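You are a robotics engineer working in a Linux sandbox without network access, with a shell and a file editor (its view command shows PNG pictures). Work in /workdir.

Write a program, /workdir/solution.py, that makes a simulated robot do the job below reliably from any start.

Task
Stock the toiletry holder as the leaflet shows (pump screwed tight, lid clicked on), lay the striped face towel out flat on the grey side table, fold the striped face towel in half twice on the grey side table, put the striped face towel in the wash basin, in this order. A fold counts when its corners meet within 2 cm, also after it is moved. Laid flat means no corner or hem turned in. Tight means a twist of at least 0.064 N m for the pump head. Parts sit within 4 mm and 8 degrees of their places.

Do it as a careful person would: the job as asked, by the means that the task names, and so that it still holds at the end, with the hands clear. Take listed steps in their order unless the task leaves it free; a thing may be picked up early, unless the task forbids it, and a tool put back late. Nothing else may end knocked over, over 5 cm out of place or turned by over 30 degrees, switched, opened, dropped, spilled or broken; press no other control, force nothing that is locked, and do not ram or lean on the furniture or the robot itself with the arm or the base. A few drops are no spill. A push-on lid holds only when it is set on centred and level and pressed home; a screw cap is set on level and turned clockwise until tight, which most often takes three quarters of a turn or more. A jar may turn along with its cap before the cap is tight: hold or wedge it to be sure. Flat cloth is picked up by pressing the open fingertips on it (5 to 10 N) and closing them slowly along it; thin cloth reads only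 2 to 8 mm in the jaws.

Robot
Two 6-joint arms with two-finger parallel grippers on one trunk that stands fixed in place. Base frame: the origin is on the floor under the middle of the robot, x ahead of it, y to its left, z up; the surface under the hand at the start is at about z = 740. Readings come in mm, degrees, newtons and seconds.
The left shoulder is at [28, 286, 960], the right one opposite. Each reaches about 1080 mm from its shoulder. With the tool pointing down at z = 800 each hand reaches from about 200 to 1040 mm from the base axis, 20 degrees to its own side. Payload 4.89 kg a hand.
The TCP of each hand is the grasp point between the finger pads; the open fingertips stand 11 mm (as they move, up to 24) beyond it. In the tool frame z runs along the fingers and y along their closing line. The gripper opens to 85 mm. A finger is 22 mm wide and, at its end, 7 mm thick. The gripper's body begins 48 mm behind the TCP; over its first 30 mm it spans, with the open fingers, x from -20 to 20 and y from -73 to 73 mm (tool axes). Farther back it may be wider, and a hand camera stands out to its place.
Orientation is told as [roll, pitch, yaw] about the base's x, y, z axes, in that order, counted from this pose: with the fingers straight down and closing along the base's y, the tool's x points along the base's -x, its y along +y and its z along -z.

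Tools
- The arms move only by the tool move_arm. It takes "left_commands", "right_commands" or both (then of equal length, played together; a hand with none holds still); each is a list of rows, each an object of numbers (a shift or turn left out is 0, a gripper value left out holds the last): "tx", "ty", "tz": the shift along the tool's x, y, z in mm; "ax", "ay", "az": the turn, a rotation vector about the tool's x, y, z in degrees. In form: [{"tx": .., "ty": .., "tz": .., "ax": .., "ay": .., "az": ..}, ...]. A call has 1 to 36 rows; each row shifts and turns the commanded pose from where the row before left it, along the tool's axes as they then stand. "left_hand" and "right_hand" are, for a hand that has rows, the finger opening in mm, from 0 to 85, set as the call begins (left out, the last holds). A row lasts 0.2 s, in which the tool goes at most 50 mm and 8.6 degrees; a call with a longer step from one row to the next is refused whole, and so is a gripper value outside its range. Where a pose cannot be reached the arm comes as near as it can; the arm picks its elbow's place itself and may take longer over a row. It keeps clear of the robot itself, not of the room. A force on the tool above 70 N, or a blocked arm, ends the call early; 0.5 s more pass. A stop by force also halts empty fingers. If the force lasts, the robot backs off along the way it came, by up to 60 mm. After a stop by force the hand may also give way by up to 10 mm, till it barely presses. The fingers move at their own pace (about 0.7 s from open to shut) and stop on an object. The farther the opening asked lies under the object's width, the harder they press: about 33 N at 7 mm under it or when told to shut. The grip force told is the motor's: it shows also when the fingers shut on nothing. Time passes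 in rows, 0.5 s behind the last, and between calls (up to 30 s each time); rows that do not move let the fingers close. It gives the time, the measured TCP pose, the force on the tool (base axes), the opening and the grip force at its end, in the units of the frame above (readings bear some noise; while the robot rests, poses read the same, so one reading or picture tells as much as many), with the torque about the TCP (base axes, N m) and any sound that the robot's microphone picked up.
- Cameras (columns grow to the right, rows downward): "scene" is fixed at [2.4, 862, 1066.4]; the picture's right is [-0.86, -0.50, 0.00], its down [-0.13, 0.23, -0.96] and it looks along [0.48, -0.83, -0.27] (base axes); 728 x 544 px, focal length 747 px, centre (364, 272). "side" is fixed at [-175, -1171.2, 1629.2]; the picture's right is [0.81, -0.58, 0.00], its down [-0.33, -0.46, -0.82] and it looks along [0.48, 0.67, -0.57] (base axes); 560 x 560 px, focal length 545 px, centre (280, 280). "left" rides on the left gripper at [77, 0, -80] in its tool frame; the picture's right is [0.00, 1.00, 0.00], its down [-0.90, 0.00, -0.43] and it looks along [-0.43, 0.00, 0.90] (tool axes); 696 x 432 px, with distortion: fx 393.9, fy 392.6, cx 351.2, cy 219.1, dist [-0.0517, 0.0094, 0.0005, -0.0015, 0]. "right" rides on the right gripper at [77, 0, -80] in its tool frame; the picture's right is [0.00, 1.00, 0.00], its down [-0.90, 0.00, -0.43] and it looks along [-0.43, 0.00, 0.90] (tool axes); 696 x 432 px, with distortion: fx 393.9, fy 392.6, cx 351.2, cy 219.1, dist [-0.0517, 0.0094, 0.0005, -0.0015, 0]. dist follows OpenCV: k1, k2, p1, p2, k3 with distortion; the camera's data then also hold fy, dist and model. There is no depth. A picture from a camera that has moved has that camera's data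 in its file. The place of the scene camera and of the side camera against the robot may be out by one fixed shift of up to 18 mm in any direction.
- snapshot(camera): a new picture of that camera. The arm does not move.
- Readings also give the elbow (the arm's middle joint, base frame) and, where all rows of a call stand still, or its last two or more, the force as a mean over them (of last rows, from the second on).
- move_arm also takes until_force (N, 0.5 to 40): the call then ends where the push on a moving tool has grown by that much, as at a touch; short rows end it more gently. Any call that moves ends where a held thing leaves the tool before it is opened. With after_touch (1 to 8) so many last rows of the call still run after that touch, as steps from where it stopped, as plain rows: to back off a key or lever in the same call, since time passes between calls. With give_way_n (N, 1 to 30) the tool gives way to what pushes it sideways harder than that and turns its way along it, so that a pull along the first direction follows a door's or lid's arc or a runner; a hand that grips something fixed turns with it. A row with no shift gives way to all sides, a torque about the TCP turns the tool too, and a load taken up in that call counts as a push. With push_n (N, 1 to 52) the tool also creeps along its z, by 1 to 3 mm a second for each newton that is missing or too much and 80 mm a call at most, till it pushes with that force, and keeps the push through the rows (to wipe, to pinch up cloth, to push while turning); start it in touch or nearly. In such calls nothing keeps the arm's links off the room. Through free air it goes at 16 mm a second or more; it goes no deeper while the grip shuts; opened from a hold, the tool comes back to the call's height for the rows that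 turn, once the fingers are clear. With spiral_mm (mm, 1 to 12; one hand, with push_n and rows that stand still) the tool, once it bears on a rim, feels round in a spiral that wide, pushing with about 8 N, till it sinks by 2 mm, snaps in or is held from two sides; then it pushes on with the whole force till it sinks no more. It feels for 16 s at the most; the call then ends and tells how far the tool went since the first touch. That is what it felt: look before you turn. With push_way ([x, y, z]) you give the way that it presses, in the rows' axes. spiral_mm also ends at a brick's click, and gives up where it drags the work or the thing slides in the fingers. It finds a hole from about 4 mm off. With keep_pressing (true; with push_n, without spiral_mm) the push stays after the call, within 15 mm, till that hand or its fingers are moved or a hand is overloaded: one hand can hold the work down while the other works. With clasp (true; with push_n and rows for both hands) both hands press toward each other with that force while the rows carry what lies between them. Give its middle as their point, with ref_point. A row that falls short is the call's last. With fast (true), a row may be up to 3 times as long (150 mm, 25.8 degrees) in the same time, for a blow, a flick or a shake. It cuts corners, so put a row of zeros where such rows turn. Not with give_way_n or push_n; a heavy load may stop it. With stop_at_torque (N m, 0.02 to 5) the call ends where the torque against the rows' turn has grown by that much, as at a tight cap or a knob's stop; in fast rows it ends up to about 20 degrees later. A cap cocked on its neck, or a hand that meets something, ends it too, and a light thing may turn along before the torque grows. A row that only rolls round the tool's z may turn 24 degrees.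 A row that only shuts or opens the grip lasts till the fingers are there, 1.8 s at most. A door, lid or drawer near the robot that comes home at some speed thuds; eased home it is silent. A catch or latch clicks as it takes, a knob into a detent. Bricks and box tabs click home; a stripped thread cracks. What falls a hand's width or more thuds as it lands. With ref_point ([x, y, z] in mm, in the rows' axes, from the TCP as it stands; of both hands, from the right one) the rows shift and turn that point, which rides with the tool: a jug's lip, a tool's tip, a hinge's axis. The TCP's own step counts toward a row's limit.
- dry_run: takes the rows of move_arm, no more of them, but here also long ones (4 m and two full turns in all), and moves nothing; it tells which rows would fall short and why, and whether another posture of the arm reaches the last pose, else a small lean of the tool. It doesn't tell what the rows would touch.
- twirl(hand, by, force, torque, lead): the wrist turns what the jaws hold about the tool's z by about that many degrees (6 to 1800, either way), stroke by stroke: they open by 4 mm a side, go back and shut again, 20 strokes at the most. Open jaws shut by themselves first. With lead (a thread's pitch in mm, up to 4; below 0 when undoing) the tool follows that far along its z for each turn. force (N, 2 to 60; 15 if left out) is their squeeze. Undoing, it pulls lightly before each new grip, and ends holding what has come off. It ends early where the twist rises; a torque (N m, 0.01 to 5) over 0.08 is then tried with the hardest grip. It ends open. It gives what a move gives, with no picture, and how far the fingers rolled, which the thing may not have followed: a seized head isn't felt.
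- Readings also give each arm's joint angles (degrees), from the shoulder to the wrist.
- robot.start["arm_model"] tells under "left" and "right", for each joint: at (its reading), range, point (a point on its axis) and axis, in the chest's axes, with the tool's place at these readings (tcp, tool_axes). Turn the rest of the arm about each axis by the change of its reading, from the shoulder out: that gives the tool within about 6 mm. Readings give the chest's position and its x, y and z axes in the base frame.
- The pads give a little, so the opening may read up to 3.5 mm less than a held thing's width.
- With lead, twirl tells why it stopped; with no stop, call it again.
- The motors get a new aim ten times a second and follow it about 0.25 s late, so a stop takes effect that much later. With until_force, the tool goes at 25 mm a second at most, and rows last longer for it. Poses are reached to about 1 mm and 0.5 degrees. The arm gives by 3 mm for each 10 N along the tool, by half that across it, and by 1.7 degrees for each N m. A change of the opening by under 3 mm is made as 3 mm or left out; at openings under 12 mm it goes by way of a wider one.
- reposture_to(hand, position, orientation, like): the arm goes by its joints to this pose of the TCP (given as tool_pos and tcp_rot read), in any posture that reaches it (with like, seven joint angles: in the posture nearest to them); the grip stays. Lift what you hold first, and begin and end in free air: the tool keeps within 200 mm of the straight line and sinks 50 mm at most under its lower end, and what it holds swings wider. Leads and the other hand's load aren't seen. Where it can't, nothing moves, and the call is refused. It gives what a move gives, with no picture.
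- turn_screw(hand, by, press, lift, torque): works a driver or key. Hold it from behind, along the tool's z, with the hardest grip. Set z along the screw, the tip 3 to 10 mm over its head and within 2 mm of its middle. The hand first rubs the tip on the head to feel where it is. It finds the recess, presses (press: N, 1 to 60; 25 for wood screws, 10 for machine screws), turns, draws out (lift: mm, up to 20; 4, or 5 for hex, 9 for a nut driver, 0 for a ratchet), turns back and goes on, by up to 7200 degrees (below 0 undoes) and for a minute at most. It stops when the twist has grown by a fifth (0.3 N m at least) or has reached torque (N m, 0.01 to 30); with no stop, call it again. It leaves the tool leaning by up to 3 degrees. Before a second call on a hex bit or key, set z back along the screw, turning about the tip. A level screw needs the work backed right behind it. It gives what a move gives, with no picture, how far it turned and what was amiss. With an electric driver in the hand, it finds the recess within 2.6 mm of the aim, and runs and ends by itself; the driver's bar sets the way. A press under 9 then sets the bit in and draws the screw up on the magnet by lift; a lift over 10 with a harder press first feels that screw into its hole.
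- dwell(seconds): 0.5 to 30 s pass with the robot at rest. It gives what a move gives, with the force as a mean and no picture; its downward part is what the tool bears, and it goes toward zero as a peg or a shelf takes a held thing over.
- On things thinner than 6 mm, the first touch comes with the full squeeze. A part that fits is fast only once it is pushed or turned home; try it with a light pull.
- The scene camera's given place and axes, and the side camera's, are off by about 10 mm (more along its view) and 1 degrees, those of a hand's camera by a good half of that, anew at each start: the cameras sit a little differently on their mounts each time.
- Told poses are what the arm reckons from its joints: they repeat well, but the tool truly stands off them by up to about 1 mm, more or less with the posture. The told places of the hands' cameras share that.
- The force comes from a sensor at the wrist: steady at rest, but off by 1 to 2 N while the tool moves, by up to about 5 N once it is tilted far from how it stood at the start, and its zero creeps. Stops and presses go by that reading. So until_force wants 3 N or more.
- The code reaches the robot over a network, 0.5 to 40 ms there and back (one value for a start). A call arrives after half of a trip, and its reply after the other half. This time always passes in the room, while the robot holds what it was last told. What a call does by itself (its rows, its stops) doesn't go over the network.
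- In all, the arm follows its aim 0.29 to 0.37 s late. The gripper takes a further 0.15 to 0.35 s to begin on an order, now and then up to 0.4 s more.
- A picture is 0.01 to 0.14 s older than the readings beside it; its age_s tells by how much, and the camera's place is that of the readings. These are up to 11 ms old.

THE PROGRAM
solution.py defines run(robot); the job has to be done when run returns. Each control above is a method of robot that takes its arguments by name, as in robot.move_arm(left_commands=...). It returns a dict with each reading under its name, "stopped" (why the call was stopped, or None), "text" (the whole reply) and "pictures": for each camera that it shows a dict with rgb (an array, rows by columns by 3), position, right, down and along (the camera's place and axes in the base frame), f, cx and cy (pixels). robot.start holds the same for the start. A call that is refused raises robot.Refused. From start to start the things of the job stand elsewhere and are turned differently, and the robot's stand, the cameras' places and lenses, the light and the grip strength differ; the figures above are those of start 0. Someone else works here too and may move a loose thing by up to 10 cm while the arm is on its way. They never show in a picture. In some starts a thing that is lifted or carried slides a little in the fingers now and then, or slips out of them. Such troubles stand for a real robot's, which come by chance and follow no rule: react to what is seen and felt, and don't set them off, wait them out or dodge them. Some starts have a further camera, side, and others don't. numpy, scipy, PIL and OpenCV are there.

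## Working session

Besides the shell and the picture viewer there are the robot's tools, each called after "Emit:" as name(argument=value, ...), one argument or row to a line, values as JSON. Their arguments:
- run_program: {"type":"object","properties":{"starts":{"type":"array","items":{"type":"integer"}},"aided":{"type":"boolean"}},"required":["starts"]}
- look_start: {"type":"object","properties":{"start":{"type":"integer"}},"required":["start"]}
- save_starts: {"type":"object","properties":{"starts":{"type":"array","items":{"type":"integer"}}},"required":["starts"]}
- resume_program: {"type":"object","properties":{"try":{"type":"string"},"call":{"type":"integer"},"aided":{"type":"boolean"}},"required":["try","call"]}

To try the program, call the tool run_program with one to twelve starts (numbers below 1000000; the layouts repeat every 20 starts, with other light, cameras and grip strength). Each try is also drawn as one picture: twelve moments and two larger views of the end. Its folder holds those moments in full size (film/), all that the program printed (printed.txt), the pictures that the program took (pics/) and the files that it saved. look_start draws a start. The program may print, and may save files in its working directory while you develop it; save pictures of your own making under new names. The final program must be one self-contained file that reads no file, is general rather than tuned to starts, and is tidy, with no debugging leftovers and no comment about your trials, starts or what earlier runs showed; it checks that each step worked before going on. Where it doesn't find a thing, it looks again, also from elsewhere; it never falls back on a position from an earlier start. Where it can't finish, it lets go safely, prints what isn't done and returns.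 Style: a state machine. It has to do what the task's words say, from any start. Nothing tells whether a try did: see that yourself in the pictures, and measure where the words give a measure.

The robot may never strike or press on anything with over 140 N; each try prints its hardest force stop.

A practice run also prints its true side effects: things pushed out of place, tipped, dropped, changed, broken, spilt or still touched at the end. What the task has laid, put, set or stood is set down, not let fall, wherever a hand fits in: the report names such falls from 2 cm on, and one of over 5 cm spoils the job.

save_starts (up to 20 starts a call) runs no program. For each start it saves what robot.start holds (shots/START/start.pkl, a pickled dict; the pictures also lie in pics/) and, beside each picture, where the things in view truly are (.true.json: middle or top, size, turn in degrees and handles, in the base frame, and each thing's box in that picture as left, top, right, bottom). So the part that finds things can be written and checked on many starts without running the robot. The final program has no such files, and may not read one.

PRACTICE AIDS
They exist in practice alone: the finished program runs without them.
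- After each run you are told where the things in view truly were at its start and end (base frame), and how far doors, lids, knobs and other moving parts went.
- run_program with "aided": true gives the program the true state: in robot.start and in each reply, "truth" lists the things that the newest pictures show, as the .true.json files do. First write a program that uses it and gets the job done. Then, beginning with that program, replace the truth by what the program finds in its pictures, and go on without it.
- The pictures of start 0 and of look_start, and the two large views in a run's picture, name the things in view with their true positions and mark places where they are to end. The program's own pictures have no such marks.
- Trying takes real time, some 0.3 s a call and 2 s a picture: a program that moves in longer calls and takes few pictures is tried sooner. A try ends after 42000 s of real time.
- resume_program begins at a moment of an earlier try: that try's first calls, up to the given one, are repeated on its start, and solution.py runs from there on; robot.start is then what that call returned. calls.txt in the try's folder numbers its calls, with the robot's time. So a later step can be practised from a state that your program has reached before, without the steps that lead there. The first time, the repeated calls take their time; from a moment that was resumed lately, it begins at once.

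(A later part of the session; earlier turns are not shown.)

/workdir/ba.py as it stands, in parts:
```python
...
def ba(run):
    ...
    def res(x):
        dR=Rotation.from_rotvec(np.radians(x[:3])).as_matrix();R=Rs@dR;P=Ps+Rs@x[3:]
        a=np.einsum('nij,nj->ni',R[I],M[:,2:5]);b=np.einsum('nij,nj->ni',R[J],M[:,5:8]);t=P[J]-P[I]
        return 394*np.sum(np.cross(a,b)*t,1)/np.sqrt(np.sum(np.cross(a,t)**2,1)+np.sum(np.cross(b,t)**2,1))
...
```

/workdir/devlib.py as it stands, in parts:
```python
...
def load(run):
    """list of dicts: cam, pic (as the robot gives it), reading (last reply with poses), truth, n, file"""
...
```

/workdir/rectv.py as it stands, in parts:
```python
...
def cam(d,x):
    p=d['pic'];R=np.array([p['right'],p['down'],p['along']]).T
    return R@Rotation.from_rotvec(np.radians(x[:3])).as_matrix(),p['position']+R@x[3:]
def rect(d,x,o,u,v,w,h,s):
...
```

View /workdir/v/a.png

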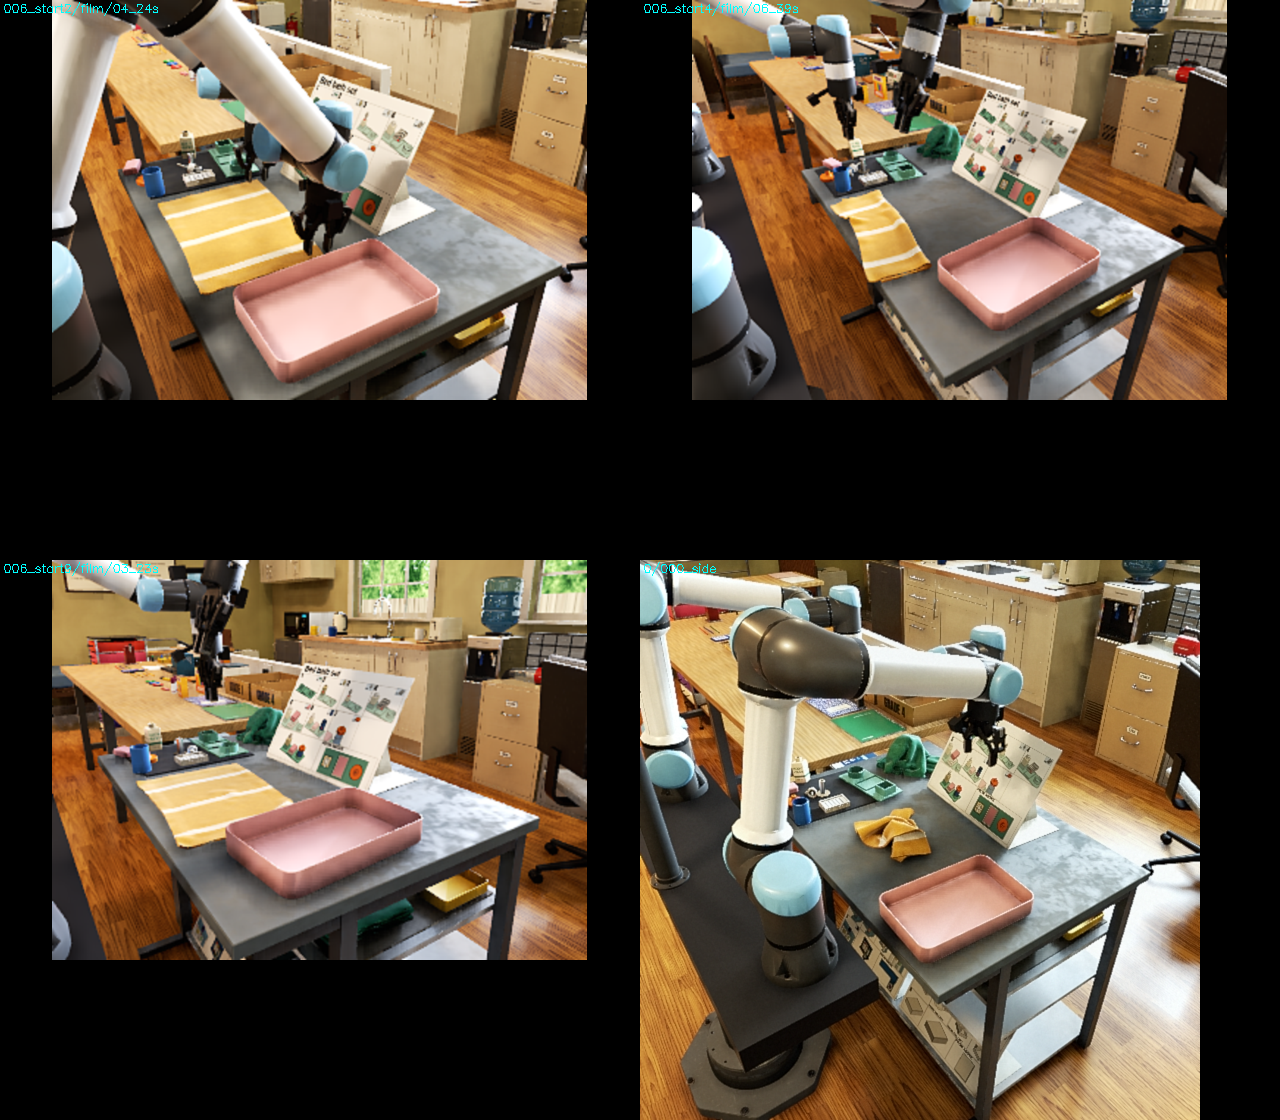

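```bash
cd /workdir; mkdir -p prog
cat > prog/00_head.py <<'E'
"""Stocks the toiletry holder, lays the face towel flat, folds it twice and puts it in the basin.

Lengths are in mm, angles in degrees and forces in N. A pose is a 4 x 4 matrix in the base frame.
"""
import itertools
import math

import cv2
import numpy as np
from scipy.optimize import least_squares
from scipy.spatial.transform import Rotation


# ---------------------------------------------------------------------------------------------
# Geometry
# ---------------------------------------------------------------------------------------------

X, Y, Z = np.eye(3)


def vec(*values):
    return np.array(values, float)


def norm(v):
    return np.linalg.norm(v, axis=-1)


def unit(v):
    return v / np.maximum(norm(v), 1e-9)[..., None]


def frame(axes=np.eye(3), origin=(0, 0, 0)):
    pose = np.eye(4)
    pose[:3, :3], pose[:3, 3] = axes, origin
    return pose


def shift(offset):
    return frame(origin=offset)


def turn(rotation_vector, about=np.zeros(3)):
    axes = cv2.Rodrigues(np.radians(np.asarray(rotation_vector, float)))[0]
    return frame(axes, about - axes @ about)


def inverse(pose):
    return frame(pose[:3, :3].T, -pose[:3, :3].T @ pose[:3, 3])


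def place_of(pose):
    return pose[:3, 3]


def carry(pose, points):
    return np.asarray(points, float) @ pose[:3, :3].T + pose[:3, 3]


def turn_between(first, second):
    """The rotation vector, in the first pose's axes, that leads to the second pose's axes."""
    return np.degrees(Rotation.from_matrix(first[:3, :3].T @ second[:3, :3]).as_rotvec())


def angle_between(u, v):
    return math.degrees(math.acos(np.clip(unit(u) @ unit(v), -1, 1)))


def heading(direction):
    return math.degrees(math.atan2(direction[1], direction[0]))


def wrapped(angle):
    return (angle + 180) % 360 - 180


def tool_pose(position, yaw=0.0, pitch=0.0):
    """With no yaw and pitch, the fingers point down and close along the base's y."""
    return shift(position) @ turn(yaw * Z) @ turn((180 + pitch) * Y)

E
cat > prog/10_shapes.py <<'E'

# ---------------------------------------------------------------------------------------------
# Shapes: every thing is a union of upright prisms with rounded corners
# ---------------------------------------------------------------------------------------------

def block(length, width, low, high, x=0.0, y=0.0, corner=0.0, wall=0.0, soft=0.0):
    """A prism: hollow if it has a wall, its upper and lower edges rounded by `soft`."""
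    return [x, y, (low + high) / 2, length / 2, width / 2, (high - low) / 2, corner, wall, soft]


def drum(diameter, low, high, **more):
    return block(diameter, diameter, low, high, corner=diameter / 2, **more)


def prism_distance(prisms, points):
    """Signed distance of points, given from the prisms' middles."""
    corner, wall, soft = prisms[..., 6], prisms[..., 7], prisms[..., 8]
    over = np.abs(points) - prisms[..., 3:6]

    def outside(a, b, radius):
        a, b = a + radius, b + radius
        return np.hypot(np.maximum(a, 0), np.maximum(b, 0)) + np.minimum(np.maximum(a, b), 0) - radius

    flat = outside(over[..., 0], over[..., 1], corner)
    flat = np.where(wall > 0, np.abs(flat + wall / 2) - wall / 2, flat)
    return outside(flat, over[..., 2], soft)


def ring(hx, hy, corner, step):
    """Points and outward normals along a rounded rectangle."""
    points, normals = [], []
    for quarter, (half, reach) in enumerate([(hy, hx), (hx, hy)] * 2):
        axes = turn(90 * quarter * Z)[:3, :3]
        straight, count = half - corner, round(2 * (half - corner) / step)
        for k in range(count):
            points.append(axes @ vec(reach, straight * ((2 * k + 1) / count - 1), 0))
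            normals.append(axes @ X)
        count = round(math.pi / 2 * corner / step)
        for k in range(count):
            angle = math.pi / 2 * (k + 0.5) / count
            normal = vec(math.cos(angle), math.sin(angle), 0)
            points.append(axes @ (vec(reach - corner, straight, 0) + corner * normal))
            normals.append(axes @ normal)
    return np.reshape(points, (-1, 3)), np.reshape(normals, (-1, 3))


class Shape:
    def __init__(self, *prisms, step=2.5):
        self.prisms = np.array(prisms, float)
        self.step = step
        self.low = (self.prisms[:, :3] - self.prisms[:, 3:6]).min(0)
        self.high = (self.prisms[:, :3] + self.prisms[:, 3:6]).max(0)
        self.middle = (self.low + self.high) / 2

    def distance(self, points):
        return prism_distance(self.prisms, points[..., None, :] - self.prisms[:, :3]).min(-1)

    @functools.cached_property
    def wires(self):
        """Points along all edges: place, direction and the radius of the edge's rounding."""
        rows = []
        for x, y, z, hx, hy, hz, corner, wall, soft in self.prisms:
            for inset in [soft] + [wall] * (1 if wall else 0):
                points, normals = ring(hx - inset, hy - inset, max(corner - inset, 0), self.step)
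                for height in (z - hz + soft, z + hz - soft):
                    rows += [(*(p + (x, y, height)), *np.cross(Z, n), soft) for p, n in zip(points, normals)]
            for cx, cy in {(sx * (hx - corner), sy * (hy - corner)) for sx in (-1, 1) for sy in (-1, 1)}:
                for height in np.arange(z - hz + soft + self.step / 2, z + hz - soft, self.step):
                    rows.append((x + cx, y + cy, height, *Z, corner))
        return np.array(rows)

    def outline(self, eye):
        """Points and directions of the edges and silhouettes that an eye may see."""
        points, along, radius = self.wires[:, :3], self.wires[:, 3:6], self.wires[:, 6:]
        sight = eye - points
        sight -= along * np.sum(sight * along, 1, keepdims=True)
        sine = np.minimum(radius / norm(sight)[:, None], 1)
        sight = unit(sight)
        points = points + radius * sine * sight
        aside = radius * np.sqrt(1 - sine ** 2) * np.cross(along, sight)
        rounded = radius[:, 0] > 0
        return np.vstack([points + aside, (points - aside)[rounded]]), np.vstack([along, along[rounded]])

    def shell(self, gap, count):
        """Points spread at random, `gap` outside the surface."""
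        points = np.random.default_rng(0).uniform(self.low - gap - 1, self.high + gap + 1, (60000, 3))
        return points[np.abs(self.distance(points) - gap) < 0.5][:count]


class Bodies:
    """Shapes at their poses, for tests of sight and of clearance."""

    def __init__(self, placed):
        self.prisms = np.vstack([shape.prisms for shape, _ in placed])
        self.axes = np.array([pose[:3, :3] for shape, pose in placed for _ in shape.prisms])
        self.middles = np.vstack([carry(pose, shape.prisms[:, :3]) for shape, pose in placed])

    def local(self, points):
        return (points - self.middles[:, None]) @ self.axes

    def distance(self, points):
        return prism_distance(self.prisms[:, None], self.local(points)).min(0)

    def hide(self, points, eye):
        """Which of the points the bodies hide from the eye."""
        start = self.local(points)
        way = self.local(eye[None]) - start + 1e-9
        half = self.prisms[:, None, 3:6] - 0.3
        first, second = (-half - start) / way, (half - start) / way
        enter = np.maximum(np.minimum(first, second).max(-1), 0)
        leave = np.minimum(np.maximum(first, second).min(-1), 1)
        prism, point = np.nonzero(enter < leave)
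        steps = np.linspace(enter[prism, point], leave[prism, point], 20)[..., None]
        depth = prism_distance(self.prisms[prism], start[prism, point] + steps * way[prism, point])
        hidden = np.zeros(len(points), bool)
        hidden[point[depth.min(0) < -0.35]] = True
        return hidden


def finger_reach(opening):
    """How far the fingertips stand beyond the TCP: they swing forward as they close."""
    return math.sqrt(57.15 ** 2 - (opening / 2 - 5.3) ** 2) - 32.4


def hand_shape(opening, camera=True):
    tip, half = finger_reach(opening), opening / 2
    prisms = [block(40, 2 * min(half + 61, 73), -78, tip - 74), drum(80, -300, -78)]
    for side in (-1, 1):
        prisms += [block(22, 8, tip - 38, tip, y=side * (half + 4)),
                   block(27, 22, tip - 50, tip - 38, y=side * (half + 12)),
                   block(36, 44, tip - 74, tip - 50, y=side * (half + 14))]
    if camera:
        prisms += [block(50, 46, -112, -68, x=81), block(50, 24, -140, -100, x=55)]
    return Shape(*prisms)

E
sed -i 's/^import itertools/import functools\nimport itertools/' prog/00_head.py
cat > prog/20_vision.py <<'E'

# ---------------------------------------------------------------------------------------------
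# Pictures, and fitting shapes to their edges
# ---------------------------------------------------------------------------------------------

class View:
    """A picture of a hand camera. `mount` is how the camera truly sits against its told pose."""

    def __init__(self, picture, tool, opening, mount):
        self.rgb = np.ascontiguousarray(picture['rgb'], np.uint8)
        self.focal = vec(picture['f'], picture.get('fy', picture['f']))
        self.centre = vec(picture['cx'], picture['cy'])
        self.lens = np.array(picture.get('dist', np.zeros(5)), float)
        self.told = frame(np.transpose([picture[k] for k in ('right', 'down', 'along')]), picture['position'])
        self.tool, self.opening, self.mount = tool, opening, mount
        self.size = vec(*self.rgb.shape[1::-1])

    @property
    def pose(self):
        return self.told @ self.mount

    @property
    def eye(self):
        return place_of(self.pose)

    def project(self, points):
        local = carry(inverse(self.pose), points)
        x, y = (np.clip(local[..., k] / np.maximum(local[..., 2], 1), -1.5, 1.5) for k in (0, 1))
        k1, k2, p1, p2, k3 = self.lens
        r2 = x * x + y * y
        gain = 1 + r2 * (k1 + r2 * (k2 + r2 * k3))
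        return self.centre + self.focal * np.stack([x * gain + 2 * p1 * x * y + p2 * (r2 + 2 * x * x),
                                                    y * gain + 2 * p2 * x * y + p1 * (r2 + 2 * y * y)], -1)

    def rays(self, pixels):
        """Directions of sight in the camera's axes."""
        matrix = np.array([[self.focal[0], 0, self.centre[0]], [0, self.focal[1], self.centre[1]], Z])
        flat = cv2.undistortPoints(np.asarray(pixels, float).reshape(-1, 1, 2), matrix, self.lens)[:, 0]
        return np.column_stack([flat, np.ones(len(flat))])

    def on_level(self, pixels, height):
        rays = self.rays(pixels) @ self.pose[:3, :3].T
        return self.eye + rays * (height - self.eye[2]) / np.minimum(rays[:, 2:], -1e-3)

    @functools.cached_property
    def clear(self):
        """The pixels that the camera's own fingers and the picture's border leave free."""
        mask = np.zeros(self.rgb.shape[:2], np.uint8)
        mask[3:-3, 3:-3] = 1
        signs = np.array(list(itertools.product((-1, 1), repeat=3)))
        for prism in hand_shape(self.opening, camera=False).prisms[2:]:
            corners = self.project(carry(self.tool, prism[:3] + signs * (prism[3:6] + 1.0)))
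            cv2.fillConvexPoly(mask, cv2.convexHull(corners.round().astype(np.int32)), 0)
        return mask

    @functools.cached_property
    def slopes(self):
        image = cv2.GaussianBlur(self.rgb.astype(np.float32), (0, 0), 0.6)
        return [cv2.Scharr(image, cv2.CV_32F, *order, scale=1 / 32) for order in ((1, 0), (0, 1))]

    @staticmethod
    def read(image, pixels):
        """The image's values at any array of pixels; zero outside."""
        flat = pixels.reshape(-1, 2).astype(np.float32)
        grid = np.vstack([flat, np.zeros((256 - len(flat) % 256, 2), np.float32)]).reshape(-1, 256, 2)
        values = cv2.remap(image, grid, None, cv2.INTER_LINEAR)
        return values.reshape(-1, *image.shape[2:])[:len(flat)].reshape(pixels.shape[:-1] + image.shape[2:])

    def edges_near(self, pixels, normals, span):
        """Offsets and strengths (0 to 1) of the edges that cross each pixel's normal."""
        offsets = np.arange(-span - 1, span + 1.5)
        line = pixels[:, None] + offsets[:, None] * normals[:, None]
        gx, gy = (self.read(slope, line) for slope in self.slopes)
        nx, ny = normals[:, 0, None, None], normals[:, 1, None, None]
        across, along = norm(gx * nx + gy * ny), norm(gy * nx - gx * ny)
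        before, peak, after = across[:, :-2], across[:, 1:-1], across[:, 2:]
        contrast = np.maximum(peak - 1.5 * along[:, 1:-1], 0) * (peak > before) * (peak >= after)
        between = 0.5 * (after - before) / np.maximum(2 * peak - before - after, 1e-3)
        return offsets[1:-1] + np.clip(between, -0.5, 0.5), contrast ** 2 / (contrast ** 2 + 8.0 ** 2)


def calibrate(views):
    """Finds the camera's true mount: the rays to a feature seen in two pictures have to meet."""
    sift = cv2.SIFT_create(1500, contrastThreshold=0.02)
    features = []
    for view in views:
        grey = cv2.cvtColor(view.rgb, cv2.COLOR_RGB2GRAY)
        points, marks = sift.detectAndCompute(grey, cv2.erode(view.clear, np.ones((15, 15))))
        features.append((view.rays(np.array([p.pt for p in points]) - 0.25), marks))
    matches = [(i, j, *features[i][0][best.queryIdx], *features[j][0][best.trainIdx])
               for i, j in itertools.combinations(range(len(views)), 2)
               for best, second in cv2.BFMatcher().knnMatch(features[i][1], features[j][1], k=2)
               if best.distance < 0.7 * second.distance]
    matches = np.array(matches)
    told = np.array([view.told for view in views])

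    def mount(values):
        return shift(values[3:]) @ turn(values[:3])

    def misses(values):
        first, second = ((told @ mount(values))[matches[:, k].astype(int)] for k in (0, 1))
        a = np.einsum('nij,nj->ni', first[:, :3, :3], matches[:, 2:5])
        b = np.einsum('nij,nj->ni', second[:, :3, :3], matches[:, 5:8])
        base = second[:, :3, 3] - first[:, :3, 3]
        spread = np.hypot(norm(np.cross(a, base)), norm(np.cross(b, base))) + 1e-9
        return views[0].focal[0] * np.sum(np.cross(a, b) * base, 1) / spread

    values = np.zeros(6)
    for scale in (8, 3, 1, 0.5):
        values = least_squares(misses, values, loss='cauchy', f_scale=scale).x
    return mount(values), int(np.sum(np.abs(misses(values)) < 1))


def edge_samples(shape, pose, view, bodies, span):
    """For the shape's visible edges: how they move in the picture with its pose, and the edges found."""
    points, along = shape.outline(carry(inverse(pose), view.eye))
    points, along = carry(pose, points), along @ pose[:3, :3].T
    seen = View.read(view.clear, view.project(points)) > 0
    seen[seen] = ~bodies.hide(points[seen], view.eye)
    points, along = points[seen], along[seen]
    pixels = view.project(points)
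    tangents = unit(view.project(points + along) - pixels)
    normals = np.column_stack([-tangents[:, 1], tangents[:, 0]])
    moves = np.column_stack([np.sum((view.project(points + axis) - pixels) * normals, 1) for axis in (X, Y, Z)])
    turns = np.radians(np.cross(points - carry(pose, shape.middle), moves))
    return (np.hstack([turns, moves]), *view.edges_near(pixels, normals, span))


def fit(shape, pose, views, others=(), spans=(8, 4, 2), give=(20, 20, 20, 30, 30, 30), axes=np.eye(3)):
    """Moves a shape onto the pictures' edges; returns its pose and the share of its edges found.

    `give` is how far it is expected to turn about and shift along `axes`.
    """
    both = np.kron(np.eye(2), axes)
    stiffness = both @ np.diag(4.0 / np.square(give)) @ both.T
    moved, share = np.zeros(6), 0.0
    for span in spans:
        bodies = Bodies([(shape, pose), *others])
        samples = [edge_samples(shape, pose, view, bodies, span) for view in views]
        effect, offsets, strengths = (np.vstack(rows) for rows in zip(*samples))
        if len(effect) < 15:
            return pose, 0.0
        step = np.zeros(6)
        for blur in np.geomspace(span / 2, max(span / 5, 0.6), 10):
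            votes = strengths * np.exp(-0.5 * ((offsets - (effect @ step)[:, None]) / blur) ** 2)
            total = votes.sum(1) + 0.2
            weight = votes.sum(1) / total / blur ** 2
            pull = (votes * offsets).sum(1) / total / blur ** 2
            step = np.linalg.solve(effect.T @ (weight[:, None] * effect) + stiffness,
                                   effect.T @ pull - stiffness @ moved)
        share = votes.max(1).mean()
        moved += step
        pose = shift(step[3:]) @ turn(step[:3], carry(pose, shape.middle)) @ pose
    return pose, share

E
cat > build.sh <<'E'
#!/bin/bash
# build.sh [extra files] -> solution.py ; lib.py is always the plain concatenation of prog/
cd /workdir; cat prog/*.py > lib.py; cat prog/*.py "$@" > solution.py
E
chmod +x build.sh; cat prog/*.py > lib.py
cat > dv.py <<'E'
from lib import *
import lib,devlib,json,time
np.set_printoptions(suppress=True,precision=2,linewidth=200)
def rpy_pose(r,h):
    return frame(Rotation.from_euler('xyz',r[h+'_tcp_rot'],degrees=True).as_matrix()@np.diag([-1.,1,-1]),r[h+'_tool_pos'])
def views_of(run,cam='left'):
    D=[d for d in devlib.load(run) if d['cam']==cam]
    T={}
    for d in D:
        for k,t in d['truth'].items(): T.setdefault(k,t)
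    return [View(d['pic'],rpy_pose(d['reading'],cam),d['reading'][cam+'_grip_width'],np.eye(4)) for d in D],T
def draw(view,placed,scale=2,box=None,colour=(0,0,255)):
    im=cv2.resize(view.rgb[:,:,::-1],None,fx=scale,fy=scale,interpolation=cv2.INTER_CUBIC)
    B=Bodies(placed)
    for s,p in placed:
        pts=carry(p,s.outline(carry(inverse(p),view.eye))[0]);uv=view.project(pts)
        ok=(View.read(view.clear,uv)>0)&~B.hide(pts,view.eye)
        for u in (uv[ok]+.5)*scale-.5: cv2.circle(im,tuple(int(a) for a in (u*16).round()),12,colour,-1,cv2.LINE_AA,4)
    if box is not None:
        c=(view.project(np.array(box[0],float))*scale).astype(int);h=box[1]
        im=cv2.copyMakeBorder(im,3*h,3*h,3*h,3*h,0);c=np.clip(c,-h,None)+3*h;im=im[c[1]-h:c[1]+h,c[0]-h:c[0]+h]
        if im.shape[:2]!=(2*h,2*h): im=np.zeros((2*h,2*h,3),np.uint8)
    return im
def grid(ims,cols):
    ims=list(ims)
    while len(ims)%cols: ims.append(ims[0]*0)
    return np.vstack([np.hstack(ims[i:i+cols]) for i in range(0,len(ims),cols)])
NAMES=dict(holder='toiletry holder',bottle='body wash bottle',pump='pump head',dish='soap dish',soap='guest soap',beaker='sipping beaker',lid='spout lid',stand='pump stand')
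E
cat > dims.py <<'E'
from dv import *
import sys
M=dict(
holder=(lambda L=220,W=96,b=8,sx=-80,so=47,sw=2.5,sh=35,fx=-5,fl=59,fw=87,fwall=2.5,fh=18,rx=72.5,ro=54,rw=2.4,rh=33:Shape(block(L,W,0,b),block(so,so,b,sh,x=sx,wall=sw),block(fl,fw,b,fh,x=fx,wall=fwall),drum(ro,b,rh,x=rx,wall=rw))),
bottle=(lambda a=40,h=69,c=3,n=21,nw=2.5,top=83:Shape(block(a,a,0,h,corner=c,soft=c),drum(n,h,top,wall=nw))),
pump=(lambda t=5.4,c=29,c1=18,s=8.5,h0=26,h1=35,hd=18,n=21.5,nw=7,n0=27,n1=33.5,t0=-33:Shape(drum(t,t0,14),drum(c,0,c1,wall=2.5),drum(c-3,14,c1),drum(s,c1,h0),drum(hd,h0,h1),block(nw,n,n0,n1,y=-n/2),step=1.5)),
dish=(lambda l=52,w=80,h=18,wall=2.5,f=6:Shape(block(l,w,0,h,wall=wall),block(l-2*wall,w-2*wall,0,f))),
soap=(lambda l=42,w=68,h=22,c=6:Shape(block(l,w,0,h,corner=c,soft=c))),
beaker=(lambda d=47,h=70,wall=2.5:Shape(drum(d,0,h,wall=wall),drum(d-2*wall,0,3))),
lid=(lambda d=55,h=12,s=14,top=30,soft=2,hole=4.5:Shape(drum(d,0,h),drum(s,h,top,soft=soft),drum(hole,top-1,top+.1),step=2)),
stand=(lambda d=41,b=4,p=17,h=50,wall=3.5:Shape(drum(d,0,b),drum(p,b,h,wall=wall),step=2)))
import inspect
B=json.load(open('ba.json'))
data={}
for s in (10,0,6,8):
    V,T=views_of(f'007_start{s}');x=np.array(B[str(s)])
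    for v in V: v.mount=shift(x[3:])@turn(x[:3])
    data[s]=V[1:-3],T
def init(n,T):
    t=T[NAMES[n]];c=t['centre'];p=shift((c[0],c[1],t['foot_top_z'][0]))@turn(t['yaw']*Z)
    if n=='pump': p=p@shift((0,3.5,33))
    return p
if __name__=='__main__':
  for n in sys.argv[1:]:
    f=M[n];P={k:float(p.default) for k,p in inspect.signature(f).parameters.items()}
    sets=[]
    for s,(V,T) in data.items():
        if T[NAMES[n]]['tilt']>5 : continue
        c=np.array(T[NAMES[n]]['centre']);V=[v for v in V if View.read(v.clear,v.project(c[None]))[0]]
        V=sorted(V,key=lambda v:norm(v.eye-c))[:12]
        sets.append([V,init(n,T),T])
    def score(P,upd=False):
        sh=f(**P);tot=0
        for e in sets:
            p,q=fit(sh,e[1],e[0],spans=(6,3,2) if upd else (2,));tot+=q
            if upd:e[1]=p
        return tot/len(sets)
    score(P,True);best=score(P);print(n,best)
    for d in (1.5,.7,.3):
        for k in P:
            for sg in (1,-1):
                for _ in range(5):
                    Q=dict(P);Q[k]+=sg*d
                    if Q[k]<=0<P[k]:break
                    q=score(Q)
                    if q>best+2e-4:best,P=q,Q
                    else:break
        score(P,True);best=score(P)
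    print(n,round(best,3),{k:round(v,1) for k,v in P.items()})
    for V,p,T in sets: print('  ',place_of(p),T[NAMES[n]]['centre'],round(angle_between(p[:3,2],Z),1))
    V,p,T=sets[0];sh=f(**P)
    cv2.imwrite(f'v/d_{n}.png',grid([draw(v,[(sh,p)],2 if n=='holder' else 3,(carry(p,sh.middle),420 if n=='holder' else 210)) for v in V[:4]],2 if n=='holder' else 4))
E
time (python3 dims.py holder soap > o1.txt 2>&1 & python3 dims.py bottle pump dish beaker lid stand; wait); cat o1.txt
```

```text
bottle 0.6044659790720951
bottle 0.656 {'a': 40.0, 'h': 69.4, 'c': 3.7, 'n': 20.7, 'nw': 2.5, 'top': 82.3}
   [502.5  456.7  746.14] [503.0, 456.0, 787.0] 0.2
   [490.89 455.43 746.44] [490.0, 455.0, 787.0] 0.2
   [517.53 374.23 746.72] [517.0, 375.0, 787.0] 0.3
pump 0.32480107963696175
pump 0.399 {'t': 0.2, 'c': 29.0, 'c1': 17.7, 's': 7.0, 'h0': 27.2, 'h1': 34.7, 'hd': 18.0, 'n': 21.8, 'nw': 7.8, 'n0': 30.0, 'n1': 34.2, 't0': -25.5}
   [499.65 382.84 783.73] [496.0, 382.0, 785.0] 2.9
dish 0.5230461809463234
dish 0.683 {'l': 52.3, 'w': 80.0, 'h': 16.2, 'wall': 3.2, 'f': 10.5}
   [499.28 296.58 747.35] [500.0, 296.0, 755.0] 0.1
   [433.27 145.45 746.94] [434.0, 147.0, 755.0] 0.0
   [490.93 295.51 747.18] [490.0, 295.0, 755.0] 0.3
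   [496.14 197.57 747.75] [495.0, 198.0, 755.0] 0.1
beaker 0.5688601443224255
beaker 0.662 {'d': 47.0, 'h': 67.8, 'wall': 2.9}
   [397.22 293.7  747.78] [398.0, 293.0, 781.0] 0.1
   [314.93 122.68 747.78] [315.0, 124.0, 781.0] 0.1
   [388.84 290.64 747.28] [388.0, 290.0, 781.0] 0.0
lid 0.5843873968638967
lid 0.768 {'d': 55.0, 'h': 10.5, 's': 12.5, 'top': 29.7, 'soft': 6.5, 'hole': 4.5}
   [400.9  377.68 746.  ] [401.0, 377.0, 761.0] 0.1
   [337.54 229.54 745.81] [338.0, 231.0, 761.0] 0.0
   [393.81 273.43 746.63] [393.0, 274.0, 761.0] 0.2
stand 0.39550030872631575
stand 0.547 {'d': 42.1, 'b': 3.3, 'p': 17.8, 'h': 48.5, 'wall': 3.2}
   [501.11 382.84 746.78] [501.0, 382.0, 771.0] 2.5
   [437.79 231.28 746.59] [438.0, 232.0, 771.0] 0.1
   [491.1  381.56 747.11] [490.0, 381.0, 771.0] 0.2
   [493.56 283.43 747.26] [493.0, 284.0, 771.0] 0.2
holder 0.4219724483520677
holder 0.575 {'L': 219.7, 'W': 95.7, 'b': 9.8, 'sx': -80.0, 'so': 47.0, 'sw': 2.8, 'sh': 36.5, 'fx': -5.0, 'fl': 59.0, 'fw': 87.0, 'fwall': 2.5, 'fh': 16.2, 'rx': 74.0, 'ro': 55.0, 'rw': 2.4, 'rh': 31.5}
   [620.92 374.23 743.98] [621.0, 374.0, 763.0] 0.1
   [591.2  195.51 743.6 ] [591.0, 197.0, 763.0] 0.1
   [610.86 375.48 744.5 ] [610.0, 375.0, 763.0] 0.3
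   [613.64 281.22 744.54] [613.0, 282.0, 763.0] 0.1
soap 0.6668984660157686
soap 0.702 {'l': 42.0, 'w': 68.0, 'h': 20.5, 'c': 6.3}
   [378.11 482.24 746.53] [379.0, 482.0, 757.0] 0.7
   [346.55 309.63 747.08] [347.0, 311.0, 757.0] 2.4
   [396.15 455.61 746.52] [395.0, 455.0, 757.0] 1.4
   [401.97 382.62 747.17] [401.0, 383.0, 757.0] 3.7
real	0m27.769s
user	0m48.149s
sys	0m1.445s
```

```bash
cd /workdir; python3 -c "
import cv2,numpy as np
cv2.imwrite('v/a.png',np.vstack([cv2.imread(f'v/d_{n}.png') for n in ('bottle','dish','lid','soap')]))"
```

```text
(no output)
```

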